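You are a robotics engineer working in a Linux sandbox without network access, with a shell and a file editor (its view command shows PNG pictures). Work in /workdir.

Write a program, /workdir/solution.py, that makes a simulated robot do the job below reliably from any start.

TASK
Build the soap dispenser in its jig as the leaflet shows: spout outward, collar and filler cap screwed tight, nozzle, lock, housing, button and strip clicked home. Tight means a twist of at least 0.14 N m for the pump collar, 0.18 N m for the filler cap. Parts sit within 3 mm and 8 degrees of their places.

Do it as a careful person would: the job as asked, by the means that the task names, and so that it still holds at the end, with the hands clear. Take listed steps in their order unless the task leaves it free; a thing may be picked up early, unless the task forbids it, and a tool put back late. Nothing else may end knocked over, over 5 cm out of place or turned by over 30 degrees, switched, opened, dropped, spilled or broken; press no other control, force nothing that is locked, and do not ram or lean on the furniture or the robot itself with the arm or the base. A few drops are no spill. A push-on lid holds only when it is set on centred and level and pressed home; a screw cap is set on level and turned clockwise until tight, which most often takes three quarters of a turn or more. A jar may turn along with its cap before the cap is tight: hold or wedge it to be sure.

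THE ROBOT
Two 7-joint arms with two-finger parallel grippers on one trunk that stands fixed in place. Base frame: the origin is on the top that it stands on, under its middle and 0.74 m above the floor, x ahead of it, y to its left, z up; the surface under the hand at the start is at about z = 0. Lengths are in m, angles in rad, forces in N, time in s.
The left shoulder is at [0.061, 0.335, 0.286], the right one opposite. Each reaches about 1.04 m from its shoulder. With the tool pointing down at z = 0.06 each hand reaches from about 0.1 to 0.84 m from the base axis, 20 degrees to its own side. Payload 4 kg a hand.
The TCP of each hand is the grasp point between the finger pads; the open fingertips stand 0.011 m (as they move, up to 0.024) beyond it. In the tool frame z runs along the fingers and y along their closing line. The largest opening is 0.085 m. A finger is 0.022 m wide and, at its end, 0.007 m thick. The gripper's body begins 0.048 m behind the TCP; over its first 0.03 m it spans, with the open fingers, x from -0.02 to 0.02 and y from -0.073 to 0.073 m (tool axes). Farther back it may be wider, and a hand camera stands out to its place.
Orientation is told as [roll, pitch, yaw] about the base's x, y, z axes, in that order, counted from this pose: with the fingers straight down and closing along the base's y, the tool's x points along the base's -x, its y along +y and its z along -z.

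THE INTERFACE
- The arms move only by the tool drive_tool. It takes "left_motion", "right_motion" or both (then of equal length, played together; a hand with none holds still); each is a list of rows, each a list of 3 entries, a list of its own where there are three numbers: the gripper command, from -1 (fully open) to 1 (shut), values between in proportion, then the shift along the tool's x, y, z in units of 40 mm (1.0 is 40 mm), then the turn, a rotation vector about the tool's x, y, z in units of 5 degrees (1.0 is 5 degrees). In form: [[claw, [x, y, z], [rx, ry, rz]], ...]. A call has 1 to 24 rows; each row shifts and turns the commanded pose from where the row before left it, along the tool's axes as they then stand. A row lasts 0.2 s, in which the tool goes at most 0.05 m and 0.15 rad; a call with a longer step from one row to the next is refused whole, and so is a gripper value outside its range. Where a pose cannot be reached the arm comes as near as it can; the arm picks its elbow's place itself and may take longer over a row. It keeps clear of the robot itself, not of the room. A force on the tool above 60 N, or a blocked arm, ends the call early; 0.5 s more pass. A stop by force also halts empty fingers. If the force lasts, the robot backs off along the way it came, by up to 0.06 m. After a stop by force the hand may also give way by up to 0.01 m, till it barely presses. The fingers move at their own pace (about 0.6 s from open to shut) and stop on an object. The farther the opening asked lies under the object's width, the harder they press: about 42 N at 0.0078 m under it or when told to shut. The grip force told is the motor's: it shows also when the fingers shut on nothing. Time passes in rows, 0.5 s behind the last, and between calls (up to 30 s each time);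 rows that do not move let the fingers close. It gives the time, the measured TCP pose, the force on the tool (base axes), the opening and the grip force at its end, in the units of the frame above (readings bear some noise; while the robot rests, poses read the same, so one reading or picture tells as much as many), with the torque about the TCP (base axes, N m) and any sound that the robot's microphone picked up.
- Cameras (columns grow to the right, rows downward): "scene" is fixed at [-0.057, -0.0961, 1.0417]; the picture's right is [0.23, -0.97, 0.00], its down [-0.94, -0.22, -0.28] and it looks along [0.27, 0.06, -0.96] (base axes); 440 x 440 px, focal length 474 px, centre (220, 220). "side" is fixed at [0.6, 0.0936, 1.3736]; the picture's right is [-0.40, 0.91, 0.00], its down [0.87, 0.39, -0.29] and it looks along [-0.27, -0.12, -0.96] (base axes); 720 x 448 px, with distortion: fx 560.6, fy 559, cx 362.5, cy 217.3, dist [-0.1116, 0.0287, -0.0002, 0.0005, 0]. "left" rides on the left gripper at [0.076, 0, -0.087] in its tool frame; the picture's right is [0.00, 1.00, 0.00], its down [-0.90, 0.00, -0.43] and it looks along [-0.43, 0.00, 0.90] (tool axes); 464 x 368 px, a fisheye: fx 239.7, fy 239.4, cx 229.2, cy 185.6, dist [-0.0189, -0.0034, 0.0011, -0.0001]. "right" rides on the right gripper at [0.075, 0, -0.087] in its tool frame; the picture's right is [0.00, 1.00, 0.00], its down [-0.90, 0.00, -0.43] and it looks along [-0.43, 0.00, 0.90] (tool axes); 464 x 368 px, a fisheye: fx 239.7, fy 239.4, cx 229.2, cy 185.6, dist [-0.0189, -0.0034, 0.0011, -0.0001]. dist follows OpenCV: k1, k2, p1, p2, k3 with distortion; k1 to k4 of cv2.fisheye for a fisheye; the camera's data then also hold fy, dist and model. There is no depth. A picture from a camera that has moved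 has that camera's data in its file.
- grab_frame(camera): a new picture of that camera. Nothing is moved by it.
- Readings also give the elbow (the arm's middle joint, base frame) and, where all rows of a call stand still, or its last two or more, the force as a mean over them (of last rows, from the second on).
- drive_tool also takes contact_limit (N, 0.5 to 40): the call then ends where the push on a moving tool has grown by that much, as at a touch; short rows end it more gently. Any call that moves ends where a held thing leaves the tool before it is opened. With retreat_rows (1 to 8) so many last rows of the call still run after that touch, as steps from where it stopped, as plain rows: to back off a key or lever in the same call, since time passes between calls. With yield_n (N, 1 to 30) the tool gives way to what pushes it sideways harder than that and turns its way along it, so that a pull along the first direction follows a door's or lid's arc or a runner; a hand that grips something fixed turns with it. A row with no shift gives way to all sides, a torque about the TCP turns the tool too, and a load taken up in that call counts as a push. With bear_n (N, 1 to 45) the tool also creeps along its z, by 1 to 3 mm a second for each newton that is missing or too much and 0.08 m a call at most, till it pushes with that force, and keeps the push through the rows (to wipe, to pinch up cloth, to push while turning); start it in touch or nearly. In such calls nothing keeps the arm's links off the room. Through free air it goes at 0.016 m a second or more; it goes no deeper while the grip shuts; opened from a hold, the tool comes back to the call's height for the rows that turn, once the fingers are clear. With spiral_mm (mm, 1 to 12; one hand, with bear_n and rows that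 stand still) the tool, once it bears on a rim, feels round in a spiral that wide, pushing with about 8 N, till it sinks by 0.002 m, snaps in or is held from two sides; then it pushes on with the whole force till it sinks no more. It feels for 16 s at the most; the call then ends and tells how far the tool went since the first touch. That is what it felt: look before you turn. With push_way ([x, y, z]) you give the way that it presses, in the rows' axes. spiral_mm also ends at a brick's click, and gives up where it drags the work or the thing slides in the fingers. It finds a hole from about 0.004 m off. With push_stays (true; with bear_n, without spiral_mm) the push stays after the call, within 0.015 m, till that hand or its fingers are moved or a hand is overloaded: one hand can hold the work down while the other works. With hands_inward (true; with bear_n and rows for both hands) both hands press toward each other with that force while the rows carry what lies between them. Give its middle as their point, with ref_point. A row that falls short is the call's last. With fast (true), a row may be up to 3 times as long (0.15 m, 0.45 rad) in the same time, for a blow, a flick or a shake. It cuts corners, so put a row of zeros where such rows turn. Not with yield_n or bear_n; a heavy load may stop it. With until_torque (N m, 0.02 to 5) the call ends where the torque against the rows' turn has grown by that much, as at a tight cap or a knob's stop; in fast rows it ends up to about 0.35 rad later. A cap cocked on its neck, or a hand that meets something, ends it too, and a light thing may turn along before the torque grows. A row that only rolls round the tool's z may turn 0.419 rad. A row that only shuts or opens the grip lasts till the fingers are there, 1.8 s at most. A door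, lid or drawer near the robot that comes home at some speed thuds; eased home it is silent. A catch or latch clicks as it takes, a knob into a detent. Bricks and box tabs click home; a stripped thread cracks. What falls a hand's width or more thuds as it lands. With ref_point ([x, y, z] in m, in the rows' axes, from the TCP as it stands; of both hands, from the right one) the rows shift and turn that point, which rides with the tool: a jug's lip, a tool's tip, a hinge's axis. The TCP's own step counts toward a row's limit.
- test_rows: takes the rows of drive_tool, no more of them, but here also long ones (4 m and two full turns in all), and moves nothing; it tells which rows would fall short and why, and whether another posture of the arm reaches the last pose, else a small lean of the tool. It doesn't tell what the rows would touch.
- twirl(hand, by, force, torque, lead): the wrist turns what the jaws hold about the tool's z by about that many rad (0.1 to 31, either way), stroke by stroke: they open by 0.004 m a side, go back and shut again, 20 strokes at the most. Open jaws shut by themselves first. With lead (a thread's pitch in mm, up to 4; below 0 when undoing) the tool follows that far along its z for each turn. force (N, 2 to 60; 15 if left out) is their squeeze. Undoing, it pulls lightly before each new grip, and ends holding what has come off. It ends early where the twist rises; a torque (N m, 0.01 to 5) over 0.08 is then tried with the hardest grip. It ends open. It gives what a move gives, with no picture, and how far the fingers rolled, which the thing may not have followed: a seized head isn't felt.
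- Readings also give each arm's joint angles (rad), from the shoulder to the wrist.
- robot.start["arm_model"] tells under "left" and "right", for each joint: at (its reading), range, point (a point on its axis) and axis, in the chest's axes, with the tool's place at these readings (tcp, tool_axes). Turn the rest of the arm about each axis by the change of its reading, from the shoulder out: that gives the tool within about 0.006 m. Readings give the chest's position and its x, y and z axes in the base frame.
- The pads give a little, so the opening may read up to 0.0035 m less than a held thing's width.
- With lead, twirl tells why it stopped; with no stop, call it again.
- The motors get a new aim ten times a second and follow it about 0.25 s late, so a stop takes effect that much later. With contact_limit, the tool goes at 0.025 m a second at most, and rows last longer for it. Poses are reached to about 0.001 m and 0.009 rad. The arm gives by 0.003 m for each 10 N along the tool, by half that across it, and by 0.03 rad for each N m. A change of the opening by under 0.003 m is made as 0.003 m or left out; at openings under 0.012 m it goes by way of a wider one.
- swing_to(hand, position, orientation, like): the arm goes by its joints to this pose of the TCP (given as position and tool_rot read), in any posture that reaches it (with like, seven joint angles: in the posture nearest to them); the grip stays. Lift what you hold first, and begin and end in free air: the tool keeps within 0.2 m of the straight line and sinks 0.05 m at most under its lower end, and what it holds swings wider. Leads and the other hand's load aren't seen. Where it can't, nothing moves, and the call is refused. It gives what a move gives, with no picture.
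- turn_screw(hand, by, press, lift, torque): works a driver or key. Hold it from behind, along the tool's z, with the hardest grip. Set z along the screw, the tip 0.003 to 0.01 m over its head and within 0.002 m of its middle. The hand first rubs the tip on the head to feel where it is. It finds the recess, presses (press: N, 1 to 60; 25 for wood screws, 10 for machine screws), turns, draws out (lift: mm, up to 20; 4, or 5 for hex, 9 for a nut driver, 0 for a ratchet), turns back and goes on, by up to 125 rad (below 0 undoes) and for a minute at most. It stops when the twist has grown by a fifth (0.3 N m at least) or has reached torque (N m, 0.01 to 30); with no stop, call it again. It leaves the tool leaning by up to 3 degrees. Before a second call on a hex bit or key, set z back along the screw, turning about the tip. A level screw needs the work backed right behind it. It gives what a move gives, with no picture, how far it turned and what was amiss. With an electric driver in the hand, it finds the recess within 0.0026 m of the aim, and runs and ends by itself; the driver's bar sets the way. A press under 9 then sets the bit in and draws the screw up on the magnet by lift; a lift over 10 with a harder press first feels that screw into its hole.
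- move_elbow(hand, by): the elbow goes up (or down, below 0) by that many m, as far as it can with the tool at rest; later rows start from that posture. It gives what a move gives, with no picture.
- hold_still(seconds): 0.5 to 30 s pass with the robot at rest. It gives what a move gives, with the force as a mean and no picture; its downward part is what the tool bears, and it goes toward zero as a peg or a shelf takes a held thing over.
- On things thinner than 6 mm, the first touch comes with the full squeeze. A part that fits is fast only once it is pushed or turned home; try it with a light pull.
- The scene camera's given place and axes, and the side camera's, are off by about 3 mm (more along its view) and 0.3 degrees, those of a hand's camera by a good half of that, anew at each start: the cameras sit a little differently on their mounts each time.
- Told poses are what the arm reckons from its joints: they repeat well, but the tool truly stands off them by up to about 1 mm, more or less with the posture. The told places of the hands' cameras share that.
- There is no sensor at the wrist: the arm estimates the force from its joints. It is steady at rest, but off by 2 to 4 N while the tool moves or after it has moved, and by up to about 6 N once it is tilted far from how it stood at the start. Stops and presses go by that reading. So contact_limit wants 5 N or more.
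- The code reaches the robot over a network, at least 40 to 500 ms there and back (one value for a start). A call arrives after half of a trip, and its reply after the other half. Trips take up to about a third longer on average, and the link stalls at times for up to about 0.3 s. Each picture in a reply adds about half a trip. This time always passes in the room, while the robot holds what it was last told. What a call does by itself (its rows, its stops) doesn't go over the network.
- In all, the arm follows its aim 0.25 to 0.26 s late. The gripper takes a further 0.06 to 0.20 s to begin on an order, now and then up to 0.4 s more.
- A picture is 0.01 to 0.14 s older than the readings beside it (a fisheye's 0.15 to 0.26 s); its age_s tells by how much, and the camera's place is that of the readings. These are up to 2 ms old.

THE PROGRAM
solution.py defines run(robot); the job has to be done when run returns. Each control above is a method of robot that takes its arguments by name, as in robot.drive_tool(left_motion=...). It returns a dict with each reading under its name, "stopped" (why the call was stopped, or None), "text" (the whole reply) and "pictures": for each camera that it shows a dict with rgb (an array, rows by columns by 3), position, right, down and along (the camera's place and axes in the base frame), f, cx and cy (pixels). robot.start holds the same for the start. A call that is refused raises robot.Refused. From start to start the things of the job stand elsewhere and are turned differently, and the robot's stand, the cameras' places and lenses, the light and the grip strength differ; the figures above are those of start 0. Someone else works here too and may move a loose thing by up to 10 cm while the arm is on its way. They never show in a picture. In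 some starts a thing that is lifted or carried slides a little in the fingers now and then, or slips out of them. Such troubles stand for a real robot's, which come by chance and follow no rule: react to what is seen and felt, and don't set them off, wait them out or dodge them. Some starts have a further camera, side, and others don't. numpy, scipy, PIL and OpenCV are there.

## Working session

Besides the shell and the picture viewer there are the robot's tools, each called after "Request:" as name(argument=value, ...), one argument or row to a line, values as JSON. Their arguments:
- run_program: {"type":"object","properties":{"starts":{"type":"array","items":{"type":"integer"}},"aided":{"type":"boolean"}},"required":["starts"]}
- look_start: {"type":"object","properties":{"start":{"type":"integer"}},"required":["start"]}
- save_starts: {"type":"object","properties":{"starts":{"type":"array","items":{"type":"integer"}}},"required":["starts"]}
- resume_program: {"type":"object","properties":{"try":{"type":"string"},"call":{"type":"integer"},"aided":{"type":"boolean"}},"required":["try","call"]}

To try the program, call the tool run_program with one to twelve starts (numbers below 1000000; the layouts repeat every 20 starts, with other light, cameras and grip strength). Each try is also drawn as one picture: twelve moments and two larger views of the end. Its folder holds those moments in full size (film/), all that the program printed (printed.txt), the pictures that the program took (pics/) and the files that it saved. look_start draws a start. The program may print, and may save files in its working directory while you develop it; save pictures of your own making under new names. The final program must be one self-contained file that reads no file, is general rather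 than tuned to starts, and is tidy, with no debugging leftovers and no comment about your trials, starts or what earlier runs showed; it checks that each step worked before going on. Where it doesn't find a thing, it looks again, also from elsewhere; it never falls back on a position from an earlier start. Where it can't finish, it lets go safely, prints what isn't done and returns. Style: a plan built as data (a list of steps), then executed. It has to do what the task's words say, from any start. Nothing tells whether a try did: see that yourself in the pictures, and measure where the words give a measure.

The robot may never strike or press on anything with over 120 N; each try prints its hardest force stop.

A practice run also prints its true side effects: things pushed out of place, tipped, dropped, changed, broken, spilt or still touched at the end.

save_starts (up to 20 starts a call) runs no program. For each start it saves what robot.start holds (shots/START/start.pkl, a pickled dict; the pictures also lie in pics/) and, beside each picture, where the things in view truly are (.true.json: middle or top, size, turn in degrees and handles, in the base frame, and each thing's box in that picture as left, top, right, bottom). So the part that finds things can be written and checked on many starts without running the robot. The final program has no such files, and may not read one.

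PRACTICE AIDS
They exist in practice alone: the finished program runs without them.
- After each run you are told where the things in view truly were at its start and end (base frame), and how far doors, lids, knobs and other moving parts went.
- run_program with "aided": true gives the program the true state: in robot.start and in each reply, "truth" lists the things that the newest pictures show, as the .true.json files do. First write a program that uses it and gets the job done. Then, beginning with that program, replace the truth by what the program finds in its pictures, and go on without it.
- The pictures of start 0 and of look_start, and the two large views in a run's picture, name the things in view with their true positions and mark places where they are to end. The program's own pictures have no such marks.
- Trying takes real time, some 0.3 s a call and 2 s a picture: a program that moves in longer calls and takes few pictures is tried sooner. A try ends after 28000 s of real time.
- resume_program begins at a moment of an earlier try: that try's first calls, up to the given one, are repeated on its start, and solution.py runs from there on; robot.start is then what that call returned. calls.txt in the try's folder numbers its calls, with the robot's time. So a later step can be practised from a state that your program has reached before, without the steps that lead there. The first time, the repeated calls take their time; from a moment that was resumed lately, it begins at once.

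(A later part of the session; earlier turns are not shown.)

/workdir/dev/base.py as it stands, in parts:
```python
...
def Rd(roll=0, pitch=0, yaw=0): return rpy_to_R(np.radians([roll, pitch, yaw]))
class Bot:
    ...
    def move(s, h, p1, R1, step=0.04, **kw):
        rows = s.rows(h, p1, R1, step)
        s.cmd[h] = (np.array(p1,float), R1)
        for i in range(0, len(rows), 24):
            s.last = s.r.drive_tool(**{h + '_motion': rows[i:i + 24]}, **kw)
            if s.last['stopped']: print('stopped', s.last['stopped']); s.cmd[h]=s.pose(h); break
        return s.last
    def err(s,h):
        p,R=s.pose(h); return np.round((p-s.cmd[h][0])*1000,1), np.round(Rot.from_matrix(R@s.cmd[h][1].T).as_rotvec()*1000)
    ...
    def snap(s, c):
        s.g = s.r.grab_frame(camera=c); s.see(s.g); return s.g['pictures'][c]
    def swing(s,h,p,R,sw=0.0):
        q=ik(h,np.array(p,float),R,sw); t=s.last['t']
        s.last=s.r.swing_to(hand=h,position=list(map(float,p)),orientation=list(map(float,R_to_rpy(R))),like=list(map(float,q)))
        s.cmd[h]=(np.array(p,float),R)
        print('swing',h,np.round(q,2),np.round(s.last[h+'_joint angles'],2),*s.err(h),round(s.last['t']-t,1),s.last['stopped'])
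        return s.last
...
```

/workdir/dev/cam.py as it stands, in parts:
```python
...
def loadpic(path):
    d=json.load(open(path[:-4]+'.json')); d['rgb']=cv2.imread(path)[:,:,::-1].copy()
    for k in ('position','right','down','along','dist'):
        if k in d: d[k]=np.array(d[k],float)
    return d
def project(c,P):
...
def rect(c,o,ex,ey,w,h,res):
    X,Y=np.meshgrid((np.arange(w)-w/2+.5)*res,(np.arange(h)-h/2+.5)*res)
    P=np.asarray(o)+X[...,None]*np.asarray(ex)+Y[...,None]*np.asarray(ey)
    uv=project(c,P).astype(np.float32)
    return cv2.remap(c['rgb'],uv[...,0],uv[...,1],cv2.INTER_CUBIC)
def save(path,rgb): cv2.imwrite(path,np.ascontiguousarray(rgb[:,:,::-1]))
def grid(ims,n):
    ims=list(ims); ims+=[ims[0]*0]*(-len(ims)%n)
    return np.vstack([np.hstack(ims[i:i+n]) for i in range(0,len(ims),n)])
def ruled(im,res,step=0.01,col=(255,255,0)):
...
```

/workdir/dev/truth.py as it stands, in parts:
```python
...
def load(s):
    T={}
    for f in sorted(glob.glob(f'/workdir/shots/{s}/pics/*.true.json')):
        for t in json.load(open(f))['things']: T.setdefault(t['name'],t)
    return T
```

View /tmp/a.png

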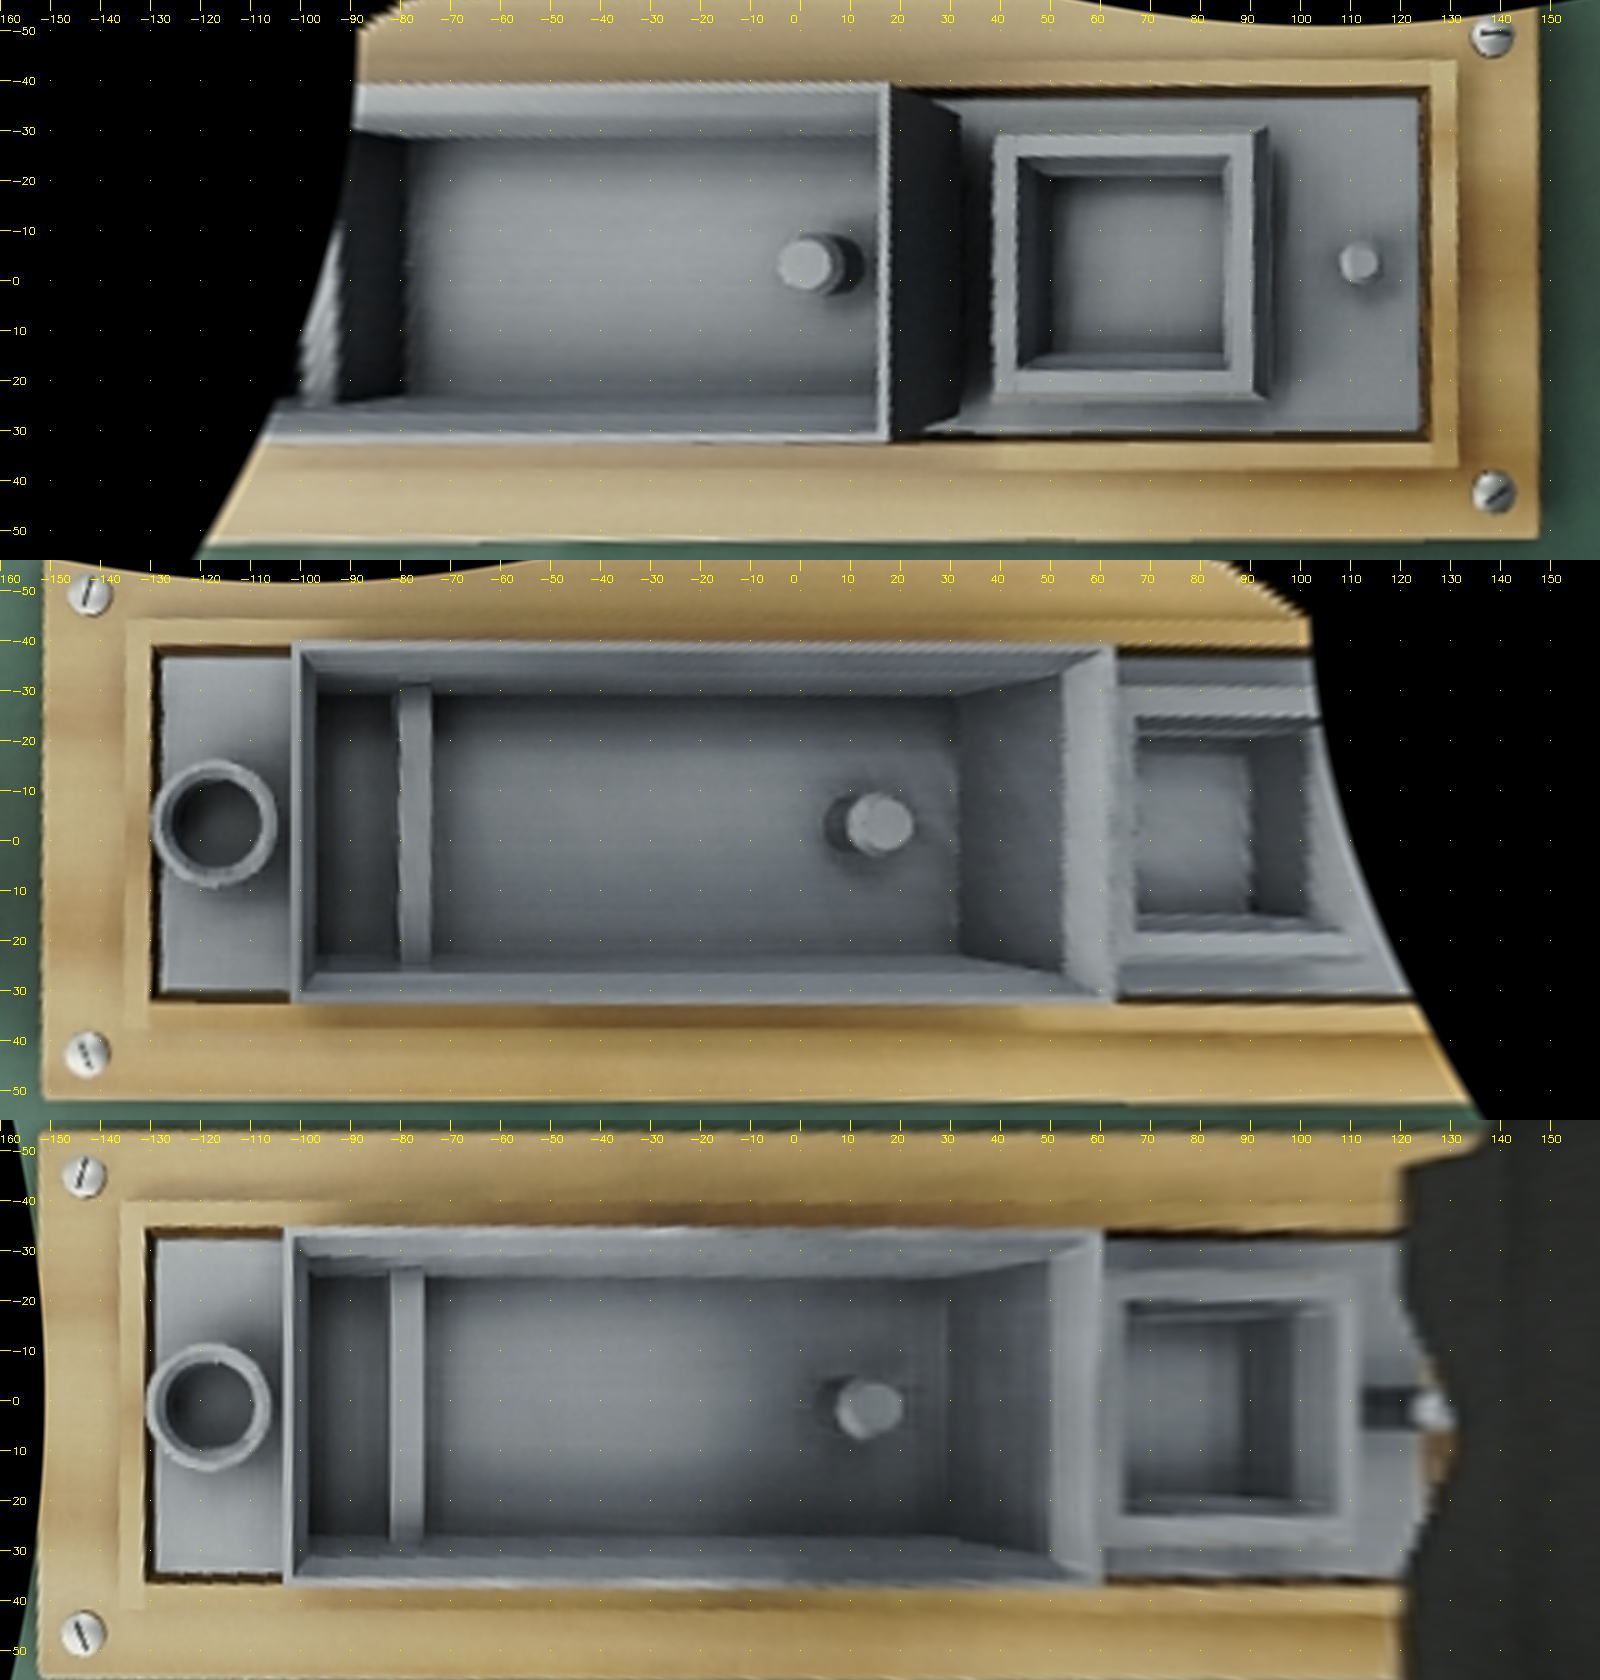

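```bash
cd /workdir; sed -i "s/^        print('swing'.*/        if s.last['stopped']: print('swing stopped', s.last['stopped'])/" dev/base.py
cat > dev/e4.py <<'E'
def run(robot):
    b = Bot(robot); J=np.array(b.T['back plate']['centre'])*[1,1,0]; log=[]
    def shot(h):
        b.snap(h); log.append(dict(h=h,p=b.last[h+'_position'],rot=b.last[h+'_tool_rot'],q=b.last[h+'_joint angles']))
    def look(h,tgt,yaw,pitch,dist,ang,swing=False):
        R=Rd(0,pitch,yaw); a=np.radians(ang)
        d=R@np.array([-np.sin(a),0,np.cos(a)])
        p=J+tgt-d*dist-R@np.array([0.076,0,-0.087])
        if swing: b.swing(h,[p[0],p[1],max(p[2],0.14)],R)
        b.move(h,p,R); shot(h); print(h,np.round(p,3),yaw,pitch,*b.err(h))
    b.swing('right',[0.35,-0.45,0.25],Rd(0,0,-60))
    for h,s in (('left',1),('right',-1)):
        b.swing(h,J+[0,0,0.2],Rd(0,0,0))
        for yaw in (0,45,90,135,180,225,270):
            b.swing(h,J+[0,0,0.15],Rd(0,0,s*yaw)); shot(h)
        for yaw in (180,90,0):
            for k,y in enumerate((0.09,0,-0.09)):
                look(h,[0,y*(1 if yaw!=90 else -1),0.02],s*yaw,0,0.14,20,k==0)
        if h=='left':
            for k,y in enumerate((0.11,0.065,0.01,-0.11)):
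                look(h,[0,y,0.02],0,-35,0.125,20,k==0)
            b.move(h,b.cmd[h][0]+[0,0,0.1],b.cmd[h][1])
            look(h,[0,0.08,0.02],270,-35,0.14,20,True)
        b.move(h,b.cmd[h][0]+[0,0,0.1],b.cmd[h][1])
        b.swing(h,[0.38,s*0.38,0.25],Rd(0,0,s*90))
    json.dump(log,open('log.json','w'))
E
cat dev/kin.py dev/base.py dev/e4.py > solution.py
```

```text
(no output)
```

Request:
run_program(
  starts=[18],
  aided=true,
)

```text
start 18: the program ran to its end; ended at 139 s after 90 calls; force stops 0; side effects: none; picture: runs/006_start18/film.png
truly, at the start (base frame, m): pump body middle [0.306, 0.286, 0.02], turned -110.0 degrees; check valve middle [0.481, -0.001, 0.011], turned 130.0 degrees; pump spring middle [0.354, 0.336, 0.011], turned -2.0 degrees; blue piston middle [0.462, 0.203, 0.02], turned 175.0 degrees; tank seal middle [0.153, -0.068, 0.005], turned -175.0 degrees; soap tank middle [0.487, -0.277, 0.028], turned -101.0 degrees; filler sieve middle [0.483, 0.098, 0.011], turned -90.0 degrees; pump collar middle [0.253, 0.215, 0.007], turned 91.0 degrees; soap nozzle middle [0.395, 0.231, 0.006], turned -176.0 degrees; lock barrel middle [0.258, -0.067, 0.009], turned -112.0 degrees; pump housing middle [0.494, 0.34, 0.024], turned -171.0 degrees; push button middle [0.19, -0.009, 0.008], turned 147.0 degrees; filler cap middle [0.174, -0.221, 0.009], turned -47.0 degrees; front strip middle [0.484, -0.133, 0.006], turned -34.0 degrees; back plate middle [0.366, 0.03, 0.024], turned -90.0 degrees; leaflet middle [0.642, 0.058, 0.133], turned -89.0 degrees
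truly, at the end (base frame, m): pump body middle [0.306, 0.286, 0.02], turned -110.0 degrees; check valve middle [0.481, -0.001, 0.011], turned 130.0 degrees; pump spring middle [0.354, 0.336, 0.011], turned -2.0 degrees; blue piston middle [0.462, 0.203, 0.02], turned 175.0 degrees; tank seal middle [0.153, -0.068, 0.005], turned -175.0 degrees; soap tank middle [0.487, -0.277, 0.028], turned -101.0 degrees; filler sieve middle [0.483, 0.098, 0.011], turned -90.0 degrees; pump collar middle [0.253, 0.215, 0.007], turned 91.0 degrees; soap nozzle middle [0.395, 0.231, 0.006], turned -176.0 degrees; lock barrel middle [0.258, -0.067, 0.009], turned -112.0 degrees; pump housing middle [0.494, 0.34, 0.024], turned -171.0 degrees; push button middle [0.19, -0.009, 0.008], turned 147.0 degrees; filler cap middle [0.174, -0.221, 0.009], turned -47.0 degrees; front strip middle [0.484, -0.133, 0.006], turned -34.0 degrees; pressure gauge middle [0.396, -0.41, 0.026], turned -90.0 degrees; hose tail middle [0.296, -0.385, 0.02], turned -90.0 degrees
left [0.338 0.12  0.065] 180 0 [-0.3 -0.1 -0.6] [0. 0. 4.]
left [0.338 0.03  0.065] 180 0 [ 0.1 -0.   0.7] [-2. -2.  4.]
left [ 0.338 -0.06   0.065] 180 0 [-0.3 -0.2  0.2] [2. 0. 4.]
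left [ 0.366 -0.032  0.065] 90 0 [ 0.1 -0.4 -0.1] [-4. -0.  5.]
left [0.366 0.058 0.065] 90 0 [-0.5  0.8 -0.1] [-6. -2.  3.]
left [0.366 0.148 0.065] 90 0 [-0.5  0.1  0.1] [-6. -2.  3.]
left [0.394 0.12  0.065] 0 0 [ 0.2  0.5 -0.4] [-1. -2. -2.]
left [0.394 0.03  0.065] 0 0 [-0.2  0.5 -0.6] [ 4. -2.  0.]
left [ 0.394 -0.06   0.065] 0 0 [-0.2 -0.1 -0.5] [ 2. -3. -2.]
left [0.376 0.14  0.064] 0 -35 [ 0.1 -0.3 -0. ] [-2.  4.  4.]
left [0.376 0.095 0.064] 0 -35 [-0.5 -0.2 -0.2] [-2.  2.  2.]
left [0.376 0.04  0.064] 0 -35 [-0.9 -0.9 -0.2] [-0.  2.  3.]
left [ 0.376 -0.08   0.064] 0 -35 [-0.5 -0.2 -0. ] [-0.  2.  3.]
left [0.366 0.113 0.073] 270 -35 [ 0.  -0.2 -0.2] [-0.  2.  3.]
right [0.338 0.12  0.065] -180 0 [ 0.2 -0.1 -0.7] [-4.  0. -6.]
right [0.338 0.03  0.065] -180 0 [-0.3 -0.6  0.5] [-0. -1. -6.]
right [ 0.338 -0.06   0.065] -180 0 [-0.3 -0.7  0.2] [-0. -1. -6.]
right [ 0.366 -0.088  0.065] -90 0 [ 0.3  0.  -0.6] [-2. -2.  4.]
right [0.366 0.002 0.065] -90 0 [ 0.   0.2 -0.6] [-5. -4.  2.]
right [0.366 0.092 0.065] -90 0 [-0.2  0.1 -0.5] [-3. -4.  2.]
right [0.394 0.12  0.065] 0 0 [-0.  -0.3 -0.4] [0. 0. 0.]
right [0.394 0.03  0.065] 0 0 [-0.3 -0.5  0.7] [ 3. -2.  0.]
right [ 0.394 -0.06   0.065] 0 0 [-0.3  0.   0.1] [ 3. -2.  0.]
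```

```bash
cd /workdir; python3 - <<'E'
import sys,glob; sys.path.insert(0,'dev')
from cam import *
fs=sorted(f for f in glob.glob('runs/006_start18/pics/*.png') if not '/000' in f)
cs=[loadpic(f) for f in fs]
def virt(c,tgt,w,h,res):
    d=np.array(tgt)-c['position']; d/=np.linalg.norm(d); ex=np.cross(d,[0,0,1.]); ex/=np.linalg.norm(ex); ey=np.cross(d,ex)
    return ruled(rect(c,tgt,ex,ey,w,h,res),res)
J=np.array([0.366,0.03,0])
save('/tmp/a.png',grid([virt(cs[i],J+[0,y,0.02],800,600,0.00012) for i,y in ((16,0.1),(17,0.065),(19,-0.11),(20,0.08))],2))
E
```

```text
(no output)
```

View /tmp/a.png

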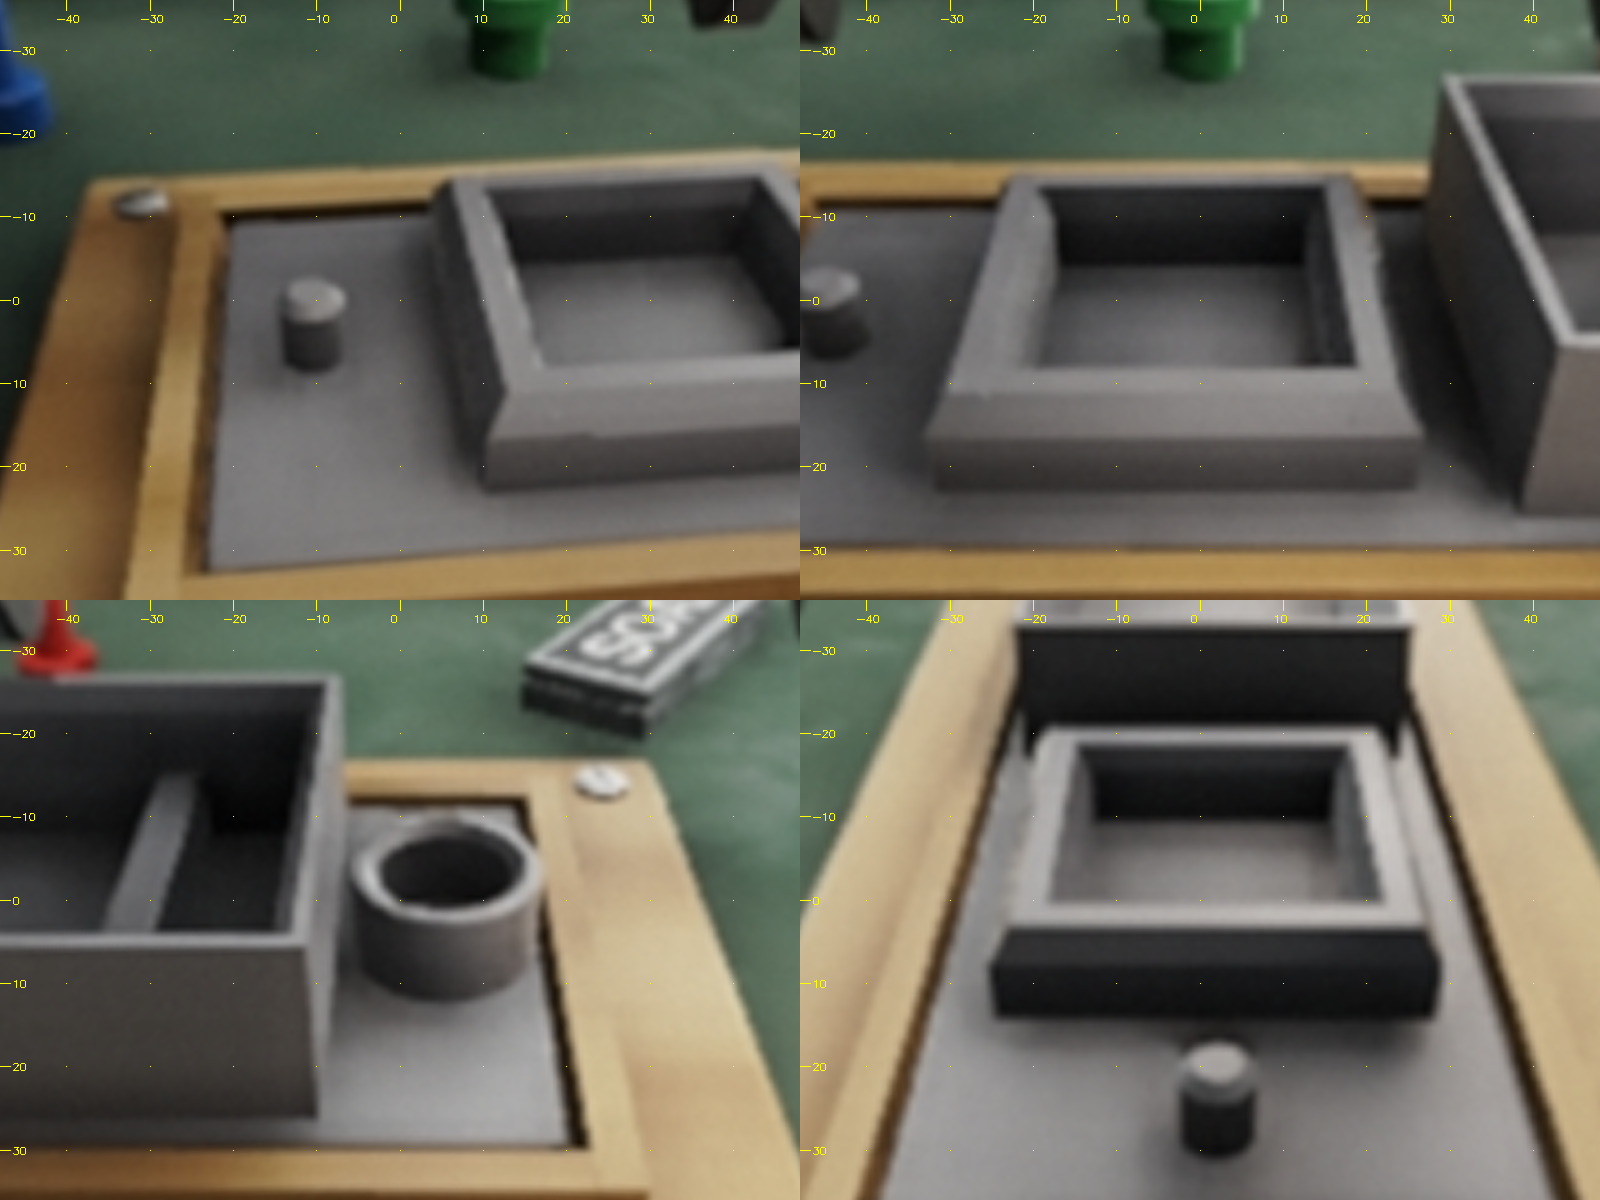

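```bash
cd /workdir; cat > dev/fitdev.py <<'E'
import numpy as np, cv2
from cam import *
from scipy.spatial.transform import Rotation as Rot
def adj(c,x):
    A=np.stack([c['right'],c['down'],c['along']],1); d=dict(c); d['position']=c['position']+A@x[:3]
    A=A@Rot.from_rotvec(x[3:6]).as_matrix(); d['right'],d['down'],d['along']=A.T; return d
def seg(a,b,n):
    a,b=np.array(a,float),np.array(b,float); t=(np.arange(n)+.5)/n*.9+.05
    return a+t[:,None]*(b-a), np.tile((b-a)/np.linalg.norm(b-a),(n,1))
def rectring(cx,cy,hx,hy,z,nx,ny):
    c=[(cx+hx,cy+hy,z),(cx-hx,cy+hy,z),(cx-hx,cy-hy,z),(cx+hx,cy-hy,z)]
    L=[seg(c[i],c[(i+1)%4],nx if i%2==0 else ny) for i in range(4)]
    return np.vstack([l[0] for l in L]),np.vstack([l[1] for l in L])
def ring(cx,cy,r,z,n):
    a=np.arange(n)*2*np.pi/n
    return np.stack([cx+r*np.cos(a),cy+r*np.sin(a),z+0*a],1),np.stack([-np.sin(a),np.cos(a),0*a],1)
def match(c,P,T,reach,thr=6):
    if 'img' not in c: c['img']=c['rgb'].astype(np.float32)
    uv=project(c,P); t=project(c,P+1e-4*T)-uv; t/=np.linalg.norm(t,axis=1,keepdims=True); n=t[:,::-1]*[-1,1]
    o=np.arange(-reach-1,reach+1.01,0.25); S=0
    for k in (-1,0,1):
        q=(uv[:,None]+o[None,:,None]*n[:,None]+k*t[:,None]).astype(np.float32)
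        S=S+cv2.remap(c['img'],q[...,0],q[...,1],cv2.INTER_CUBIC)/3
    g=np.linalg.norm(S[:,4:]-S[:,:-4],axis=2); o=o[2:-2]
    pk=(g[:,1:-1]>=g[:,2:])&(g[:,1:-1]>g[:,:-2])
    sc=pk*g[:,1:-1]*np.exp(-.5*(o[1:-1]/(0.6*reach))**2); i=sc.argmax(1)+1; r=np.arange(len(P))
    a,b,d=g[r,i-1],g[r,i],g[r,i+1]; off=o[i]+0.25*np.clip(.5*(a-d)/(a-2*b+d-1e-9),-1,1)
    ok=(sc.max(1)>thr)&(uv[:,0]>12)&(uv[:,0]<452)&(uv[:,1]>4)&(np.hypot(uv[:,0]-229,uv[:,1]-185)<235)
    ok&=(uv[:,1]<210)|((abs(uv[:,0]-229)<65)&(uv[:,1]<300))
    return uv+off[:,None]*n,n,ok,b
def overlay(c,P,k=3,ok=None):
    im=cv2.resize(c['rgb'],None,fx=k,fy=k,interpolation=cv2.INTER_CUBIC)
    for j,u in enumerate(project(c,P)):
        if np.all(np.abs(u)<2000): cv2.circle(im,(int(round((u[0]+.5)*k-.5)),int(round((u[1]+.5)*k-.5))),1,(255,0,0) if ok is None or ok[j] else (0,0,255),-1)
    return im
E
cat > dev/fitjig.py <<'E'
import sys,glob,pickle; sys.path.insert(0,'/workdir/dev')
from fitdev import *
from scipy.optimize import least_squares
fs=sorted(f for f in glob.glob('runs/006_start18/pics/*.png') if not '/000' in f)
cs=[loadpic(f) for f in fs]; hs=[0 if 'left' in f else 1 for f in fs]
g0=dict(bx=54.5,by=148.5,bz=10,sx=45,sy=139,sz=11,sr=4.2)
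keys=list(g0)
def model(g,eye):
    P,T=rectring(0,0,g['bx'],g['by'],g['bz'],16,40)
    L=[(P,T)]+[ring(a*g['sx'],b*g['sy'],g['sr'],g['sz'],12) for a in (1,-1) for b in (1,-1)]
    return np.vstack([l[0] for l in L])/1000,np.vstack([l[1] for l in L])
def place(P,j): return P@Rot.from_rotvec([0,0,j[3]]).as_matrix().T+j[:3]
x=np.concatenate([np.zeros(12),[0.366,0.03,0,0],[g0[k]/1000 for k in keys]])
def un(x): return x[:12].reshape(2,6),x[12:16],dict(zip(keys,x[16:]*1000))
for reach in (8,6,4,3,2,2):
    he,j,g=un(x); M=[]; P,T=model(g,None)
    for c,h in zip(cs,hs):
        ca=adj(c,he[h]); m=match(ca,place(P,j),T,reach,20); 
        e=ca['position']-j[:3]; out=np.stack([T[:,1],-T[:,0],0*T[:,0]],1)
        vis=(np.sum((e-P)*out,1)<0)|(np.arange(len(P))>=112)
        vis&=(e[2]>0.13)
        M.append((m[0],m[1],m[2]&vis))
    def res(x):
        he,j,g=un(x); P,_=model(g,None); P=place(P,j)
        return np.concatenate([np.sum((project(adj(c,he[h]),P[m[2]])-m[0][m[2]])*m[1][m[2]],1) for c,h,m in zip(cs,hs,M)]+[[j[2]*1e5]])
    r=least_squares(res,x,x_scale=1e-3,loss='cauchy',f_scale=reach/4); x=r.x
    print(reach,len(r.fun),np.median(abs(r.fun)))
he,j,g=un(x); print(np.round(he*1000,2),j,{k:round(v,2) for k,v in g.items()})
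log=json.load(open('runs/006_start18/log.json'))
P,_=model(g,None); P=place(P,j)
for c,h,m,l in zip(cs,hs,M,log):
    if m[2].sum()<30: continue
    ca=adj(c,he[h])
    r=least_squares(lambda d: np.sum((project(ca,P[m[2]]+d)-m[0][m[2]])*m[1][m[2]],1),np.zeros(3),x_scale=1e-3,loss='cauchy',f_scale=.4)
    print(h,np.round(l['p'],2),round(np.degrees(l['rot'][2])),m[2].sum(),np.round(r.x*1000,2),np.round(np.median(abs(r.fun)),2))
pickle.dump(x,open('/tmp/jig1.pkl','wb'))
E
python3 dev/fitjig.py
```

```text
8 3513 0.728708090521911
6 1944 0.2698903397351366
4 1 1.7056825372673455e-11
3 1 1.7056825372673455e-11
2 1 1.7056825372673455e-11
2 1 1.7056825372673455e-11
[[ 1.50155163e+06 -2.55830571e+07 -1.70700354e+06  3.30000000e+00
  -1.50400000e+01  3.37100000e+01]
 [ 1.38118477e+06 -2.62885670e+07 -5.89187590e+05  6.90000000e-01
  -1.99100000e+01  3.75600000e+01]] [ 6.93621812e+01 -2.43514692e+02  1.70568254e-16 -3.91185350e-02] {'bx': np.float64(18102249.25), 'by': np.float64(48496006.56), 'bz': np.float64(-84943105.04), 'sx': np.float64(14795442.56), 'sy': np.float64(45307488.55), 'sz': np.float64(-83843204.14), 'sr': np.float64(1186258.19)}
```

```bash
cd /workdir; sed -i 's/\[\[j\[2\]\*1e5\]\])/[[j[2]*1e5],(x-x0)\/0.003*1.0])/; s/^def un(x)/x0=x.copy()\ndef un(x)/; s/r=least_squares(res,x,x_scale=1e-3,loss=.cauchy.,f_scale=reach\/4)/r=least_squares(res,x,x_scale=1e-3,loss="soft_l1",f_scale=reach\/8)/' dev/fitjig.py; sed -i 's/for reach in (8,6,4,3,2,2)/for reach in (6,6,4,4,3,2,2)/' dev/fitjig.py; cat >> dev/fitjig.py <<'E'
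save('/tmp/a.png',grid([overlay(adj(cs[i],he[hs[i]]),P,2,M[i][2])[:560] for i in (0,2,8,23)],2))
E
python3 dev/fitjig.py
```

```text
6 3496 0.6590782074358122
6 3564 0.6728241967959399
4 3547 0.6211437629667121
4 3571 0.6070215394563274
3 3547 0.5709238055736298
2 3433 0.5013237702724922
2 3414 0.48480408147553977
[[ 1.19  1.23 -2.03 -0.66  2.41  1.84]
 [-2.59 -0.01  0.5  -2.79  7.36  9.64]] [ 3.66378742e-01  2.94859018e-02 -1.43937171e-08 -2.81248962e-03] {'bx': np.float64(55.91), 'by': np.float64(150.05), 'bz': np.float64(8.19), 'sx': np.float64(46.03), 'sy': np.float64(140.45), 'sz': np.float64(9.99), 'sr': np.float64(3.91)}
0 [0.37 0.03 0.15] 0 99 [-1.58 -0.41 -0.65] 0.09
0 [0.37 0.03 0.15] 45 140 [-0.45 -0.03  0.32] 0.12
0 [0.37 0.03 0.15] 90 159 [-0.62 -0.64 -0.42] 0.16
0 [0.37 0.03 0.15] 135 138 [-0.21 -0.15 -0.19] 0.11
0 [0.37 0.03 0.15] 180 111 [-0.07 -0.1  -0.24] 0.1
0 [0.37 0.03 0.15] -135 137 [-1.1  -0.29 -0.06] 0.11
0 [0.37 0.03 0.15] -90 145 [-1.13 -0.49  0.  ] 0.11
0 [0.34 0.12 0.06] -180 90 [-0.42  0.07  0.36] 0.2
0 [0.34 0.03 0.07] -180 123 [-0.63  0.1   0.09] 0.12
0 [ 0.34 -0.06  0.06] -180 79 [-0.18 -0.53 -0.15] 0.1
0 [ 0.37 -0.03  0.06] 90 80 [-0.34 -0.42 -0.02] 0.14
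0 [0.37 0.06 0.06] 90 84 [0.21 0.28 0.6 ] 0.15
0 [0.37 0.15 0.06] 90 75 [-0.19 -0.5   0.31] 0.13
0 [0.39 0.12 0.06] 0 78 [-0.18 -1.1   0.52] 0.13
0 [0.39 0.03 0.06] 0 109 [-0.93 -0.42 -0.52] 0.11
0 [ 0.39 -0.06  0.06] 0 91 [-0.3  -0.28  0.16] 0.16
1 [0.37 0.03 0.15] 0 117 [ 1.47  0.63 -0.84] 0.16
1 [0.37 0.03 0.15] -45 141 [0.4  0.16 0.34] 0.15
1 [0.37 0.03 0.15] -90 159 [ 0.15  0.26 -0.43] 0.19
1 [0.37 0.03 0.15] -135 141 [ 0.36  0.23 -0.04] 0.19
1 [0.37 0.03 0.15] -180 115 [ 0.4   0.43 -0.36] 0.22
1 [0.37 0.03 0.15] 135 129 [1.36 1.8  0.34] 0.15
1 [0.37 0.03 0.15] 90 144 [ 1.65  1.16 -0.31] 0.18
1 [0.34 0.12 0.06] 180 63 [0.89 0.68 1.5 ] 0.23
1 [0.34 0.03 0.07] 180 114 [0.21 0.45 0.62] 0.16
1 [ 0.34 -0.06  0.06] 180 46 [1.68 1.21 0.06] 0.15
1 [ 0.37 -0.09  0.06] -90 74 [ 0.04  1.15 -0.12] 0.16
1 [0.37 0.   0.06] -90 72 [ 0.07  0.18 -0.26] 0.13
1 [0.37 0.09 0.06] -90 76 [0.47 0.29 0.11] 0.21
1 [0.39 0.12 0.06] 0 53 [ 0.15 -0.45 -1.41] 0.14
1 [0.39 0.03 0.07] 0 119 [ 0.86 -0.13  0.85] 0.13
1 [ 0.39 -0.06  0.06] 0 89 [ 0.48 -0.36  0.63] 0.14
```

View /tmp/a.png

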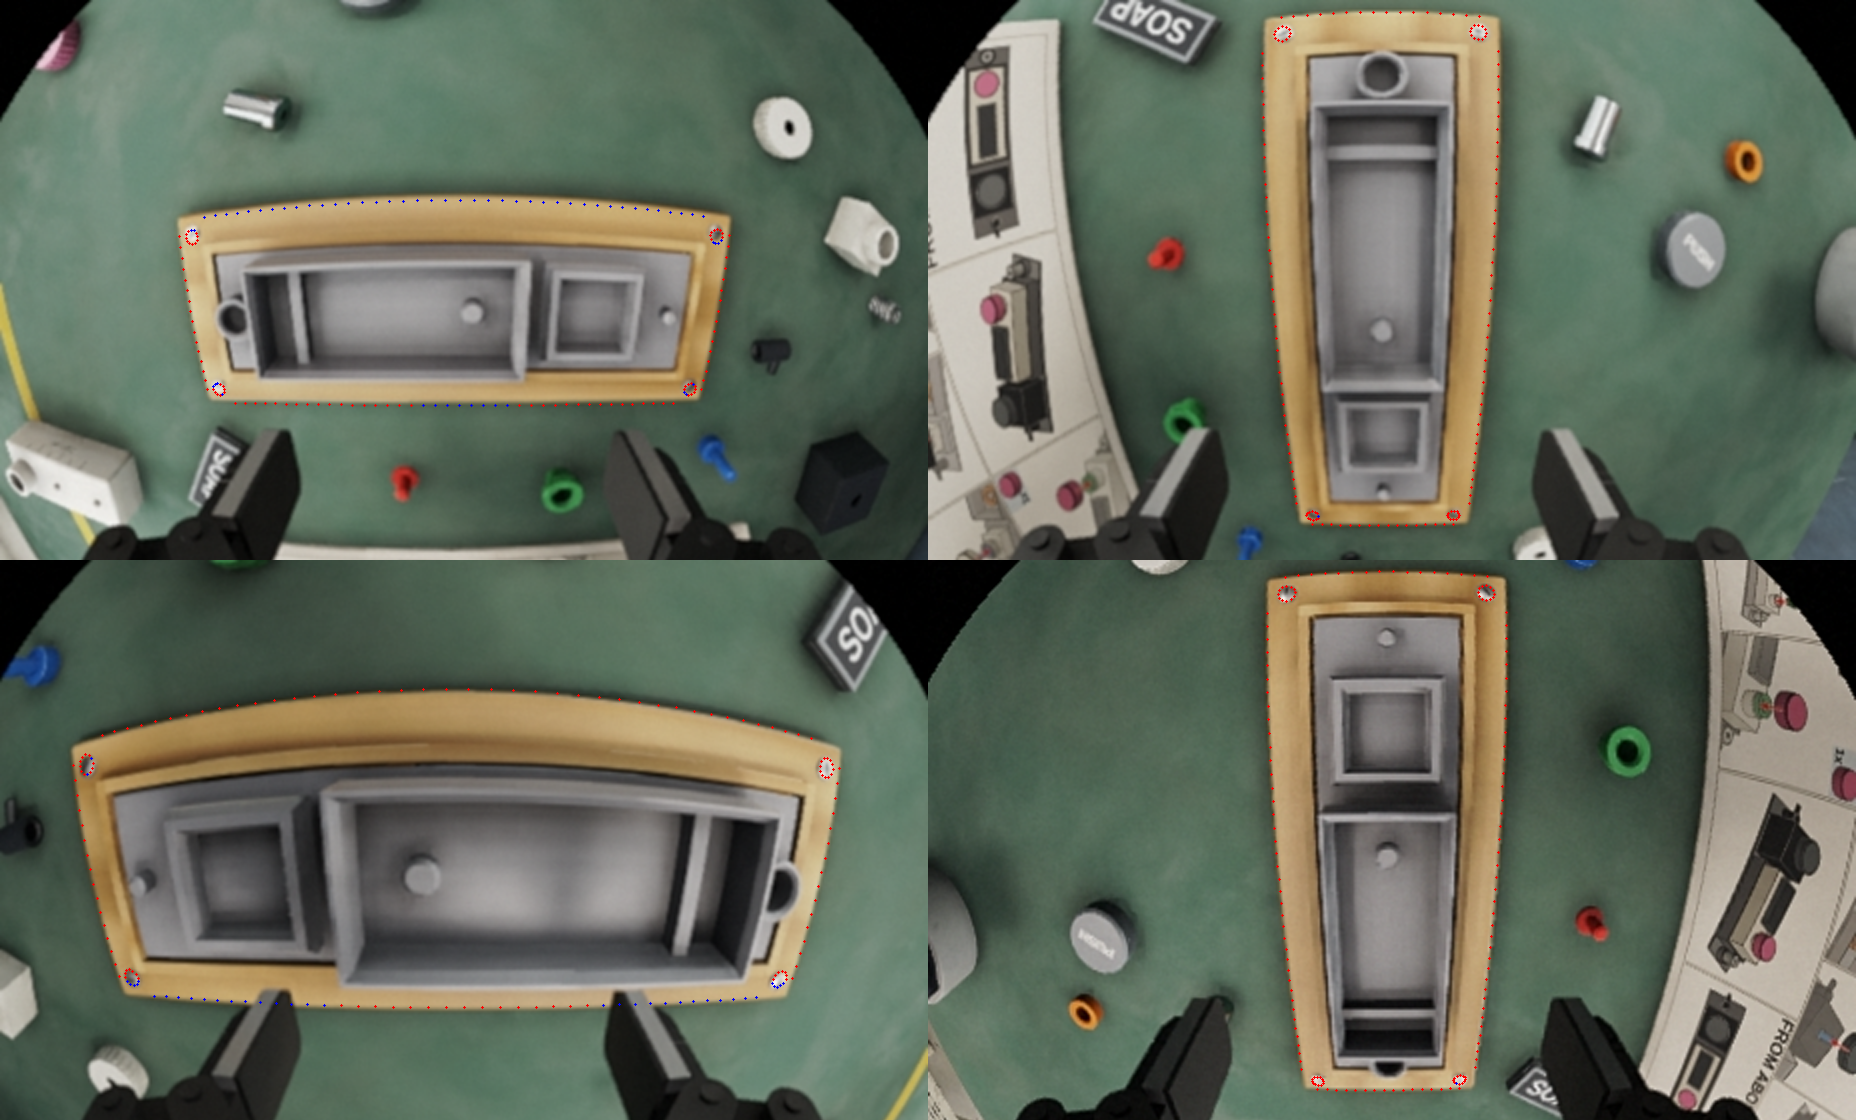

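```bash
cd /workdir; cat > dev/solids.py <<'E'
import numpy as np, cv2
MM=1e-3
class Solid:
    """Section (r,z) in mm swept round z, or round a rectangle."""
    def __init__(s, section, at=(0,0,0), box=None, turn=None):
        s.sec=np.array(section,float)*MM; s.at=np.array(at,float)*MM
        s.box=None if box is None else np.array(box,float)*MM
        s.turn=np.eye(3) if turn is None else np.array(turn,float); s._map=None
    def inside(s,P):
        if s._map is None:
            s.z0=s.sec[:,1].min()-0.001
            pts=(s.sec-[0,s.z0])/1e-4; pts[pts[:,0]<1,0]=-9
            m=np.zeros((int(pts[:,1].max())+10,int(pts[:,0].max())+10),np.uint8); cv2.fillPoly(m,[np.round(pts).astype(np.int32)],1)
            s._map=cv2.erode(m,np.ones((5,5),np.uint8)).astype(bool)
        Q=(P-s.at)@s.turn
        r=np.hypot(Q[...,0],Q[...,1]) if s.box is None else np.maximum(abs(Q[...,0])-s.box[0],abs(Q[...,1])-s.box[1])
        h,w=s._map.shape
        return s._map[np.clip(((Q[...,2]-s.z0)/1e-4).astype(int),0,h-1),np.clip((r/1e-4).astype(int),0,w-1)]
    def edges(s,eye,gap,like=None):
        like=like or s; e=(eye-s.at)@s.turn; out=[]
        def line(a,b,L):
            n=int(L/gap+.5)
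            if n: t=(np.arange(n)+.5)/n; out.append((a+t[:,None]*(b-a),np.tile((b-a)/np.linalg.norm(b-a),(n,1))))
        cor=np.array([(1,1),(-1,1),(-1,-1),(1,-1)])
        for k,(r,z) in enumerate(s.sec):
            r2,z2=s.sec[(k+1)%len(s.sec)]; lr,lz=like.sec[k]; L=np.hypot(*(like.sec[(k+1)%len(s.sec)]-like.sec[k]))
            side=abs(like.sec[(k+1)%len(s.sec),1]-lz)>1e-4
            if lr<1e-4: continue
            if s.box is None:
                n=max(12,int(2*np.pi*lr/gap)); a=np.arange(n)*2*np.pi/n
                out.append((np.stack([r*np.cos(a),r*np.sin(a),z+0*a],1),np.stack([-np.sin(a),np.cos(a),0*a],1)))
                if side:
                    c=(r+(e[2]-z)*(r2-r)/(z2-z))/max(np.hypot(e[0],e[1]),1e-9)
                    for sg in (1,-1):
                        a=np.arctan2(e[1],e[0])+sg*np.arccos(np.clip(c,-1,1)); d=np.array([np.cos(a),np.sin(a)])
                        line(np.array([*(d*r),z]),np.array([*(d*r2),z2]),L)
                        if abs(c)>=1 and int(L/gap+.5): out[-1]=(out[-1][0]*0+[0,0,-1],out[-1][1])
            else:
                C=np.c_[cor*(s.box+r),[z]*4]; D=np.c_[cor*(s.box+r2),[z2]*4]
                for i in range(4):
                    line(C[i],C[(i+1)%4],2*(like.box[i%2]+lr))
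                    if side: line(C[i],D[i],L)
        return np.vstack([o[0] for o in out])@s.turn.T+s.at, np.vstack([o[1] for o in out])@s.turn.T
def visible(P,eye,solids,far=0.07):
    d=eye-P; d/=np.linalg.norm(d,axis=1,keepdims=True)
    Q=P[:,None]+d[:,None]*np.r_[0,0.0005,np.arange(0.001,far,0.001)][None,:,None]
    ok=P[:,2]>-0.5
    for s in solids: ok&=~s.inside(Q).any(1)
    return ok
E
cat > dev/fitjig2.py <<'E'
import sys,glob,pickle; sys.path.insert(0,'/workdir/dev')
from fitdev import *; from solids import *; from base import rpy_to_R
from scipy.optimize import least_squares
fs=sorted(f for f in glob.glob('runs/006_start18/pics/*.png') if not '/000' in f)
cs=[loadpic(f) for f in fs]; hs=[0 if 'left' in f else 1 for f in fs]
log=json.load(open('runs/006_start18/log.json'))
g0=dict(bx=55.5,by=149.5,bz=9.5,fi=34,fo=39.5,fz=15,pz=13,
 ty=-32,tl=38.5,to=30.5,ti=26,tc=29,tz=37,tcz=32, sy=67,so=26.5,st=24,si=19.5,sb=17.3,sz=26,sz2=20.5,sz3=21,
 ly=-113.5,lo=11,li=8.2,lc=9.3,lz=26,ny=112.5,nr=3.8,nt=3,nz=21.5,qy=8,qr=5.5,qt=4.5,qz=20,ry=-77,rw=3,rz=23)
if len(sys.argv)>1: g0.update(pickle.load(open('/tmp/g.pkl','rb')))
keys=list(g0)
def model(g):
    globals().update(g)
    return [Solid([(0,0),(bx,0),(bx,bz),(0,bz)],box=(0,by-bx)),
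      Solid([(fi,bz),(fo,bz),(fo,fz),(fi,fz)],box=(0,92)),
      Solid([(0,bz),(33,bz),(33,pz),(0,pz)],box=(0,92)),
      Solid([(ti,pz),(to,pz),(to,tz),(tc,tz),(ti,tcz)],at=(0,ty,0),box=(0,tl)),
      Solid([(sb,pz),(so,pz),(so,sz2),(st,sz),(si,sz),(sb,sz3)],at=(0,sy,0),box=(0,0)),
      Solid([(li,pz),(lo,pz),(lo,lz),(lc,lz),(li,lz-2.2)],at=(0,ly,0)),
      Solid([(0,pz),(nr,pz),(nr,nz-1.6),(nt,nz),(0,nz)],at=(0,ny,0)),
      Solid([(0,pz),(qr,pz),(qr,qz-2),(qt,qz),(0,qz)],at=(0,qy,0)),
      Solid([(0,pz),(rw,pz),(rw,rz),(0,rz)],at=(0,ry,0),box=(22.5,0))]
x1=pickle.load(open('/tmp/jig1.pkl','rb')); he=x1[:12].reshape(2,6); J=x1[12:16]
Rj=Rot.from_rotvec([0,0,J[3]]).as_matrix()
def local(c):
    d=dict(c); d['position']=(c['position']-J[:3])@Rj
    for k in ('right','down','along'): d[k]=c[k]@Rj
    return d
c0=[local(adj(c,he[h])) for c,h in zip(cs,hs)]
for c in c0: c['img']=c['rgb'].astype(np.float32)
V=np.zeros((len(cs),6)); g=np.array([g0[k] for k in keys],float); like=model(g0); gp=g.copy()
if len(sys.argv)>1: V=np.load('/tmp/V.npy')
def pts(sol,eye):
    E=[s.edges(eye,0.004 if i<4 else 0.002,l) for i,(s,l) in enumerate(zip(sol,like))]
    return np.vstack([e[0] for e in E]),np.vstack([e[1] for e in E])
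for it,reach in enumerate((4,3,3,2.5,2,2,1.5,1.5,1.5) if len(sys.argv)==1 else (2,1.5,1.5,1.25,1.25,1.25)):
    sol=model(dict(zip(keys,g))); sols=[model(dict(zip(keys,g+0.01*np.eye(len(g))[k]))) for k in range(len(g))]
    n=len(g)+V.size; H=np.zeros((n,n)); b=np.zeros(n); rr=[]; D=[]
    for i,c in enumerate(c0):
        ca=adj(c,V[i]); P,T=pts(sol,ca['position']); vis=visible(P,ca['position'],sol)
        uv,nn,ok,st=match(ca,P[vis],T[vis],reach,10); idx=np.flatnonzero(vis)[ok]; uv,nn,st=uv[ok],nn[ok],st[ok]
        f=lambda cc,P: np.sum((project(cc,P[idx])-uv)*nn,1)
        r=f(ca,P); A=np.zeros((len(r),n)); D.append((P[vis],ok))
        for k in range(len(g)): A[:,k]=(f(ca,pts(sols[k],ca['position'])[0])-r)/0.01
        for k in range(6): A[:,len(g)+6*i+k]=(f(adj(c,V[i]+1e-5*np.eye(6)[k]),P)-r)/1e-2
        w=np.minimum(st/50,1)/(1+(r/(reach/4))**2)**2; H+=A.T@(A*w[:,None]); b-=A.T@(r*w); rr.append(r)
    pw=np.r_[np.ones(len(g))*0.05,np.tile([1,1,1,.2,.2,.2],len(V))]; cur=np.r_[g-gp,V.ravel()*1000]
    d=np.linalg.solve(H+np.diag(pw),b-pw*cur)*1.3; g+=d[:len(g)]; V+=d[len(g):].reshape(-1,6)/1000
    print(reach,np.median(abs(np.concatenate(rr))))
G={k:round(float(v),2) for k,v in zip(keys,g)}; print(G); pickle.dump(G,open('/tmp/g.pkl','wb')); np.save('/tmp/V.npy',V)
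save('/tmp/a.png',grid([overlay(adj(c0[i],V[i]),D[i][0],3,D[i][1])[130:750,200:1150] for i in (7,9,16,19)],2))
E
time python3 dev/fitjig2.py
```

```text
4 0.9772508582100242
3 0.6603629440069194
3 0.578266292810437
2.5 0.4577548243105443
2 0.36172116175293556
2 0.3250635117292344
1.5 0.2812394741922703
1.5 0.27573544345797046
1.5 0.26962295733392105
{'bx': 55.97, 'by': 149.94, 'bz': 8.27, 'fi': 34.7, 'fo': 39.69, 'fz': 14.64, 'pz': 12.78, 'ty': -32.36, 'tl': 37.7, 'to': 29.65, 'ti': 25.49, 'tc': 29.69, 'tz': 36.15, 'tcz': 31.65, 'sy': 66.63, 'so': 26.54, 'st': 23.45, 'si': 19.27, 'sb': 17.72, 'sz': 24.88, 'sz2': 20.08, 'sz3': 19.09, 'ly': -113.46, 'lo': 11.34, 'li': 8.19, 'lc': 8.91, 'lz': 25.2, 'ny': 112.8, 'nr': 3.0, 'nt': 3.61, 'nz': 21.78, 'qy': 9.31, 'qr': 4.76, 'qt': 5.26, 'qz': 19.81, 'ry': -77.15, 'rw': 3.02, 'rz': 22.75}
real	0m57.383s
user	1m30.671s
sys	0m1.191s
```

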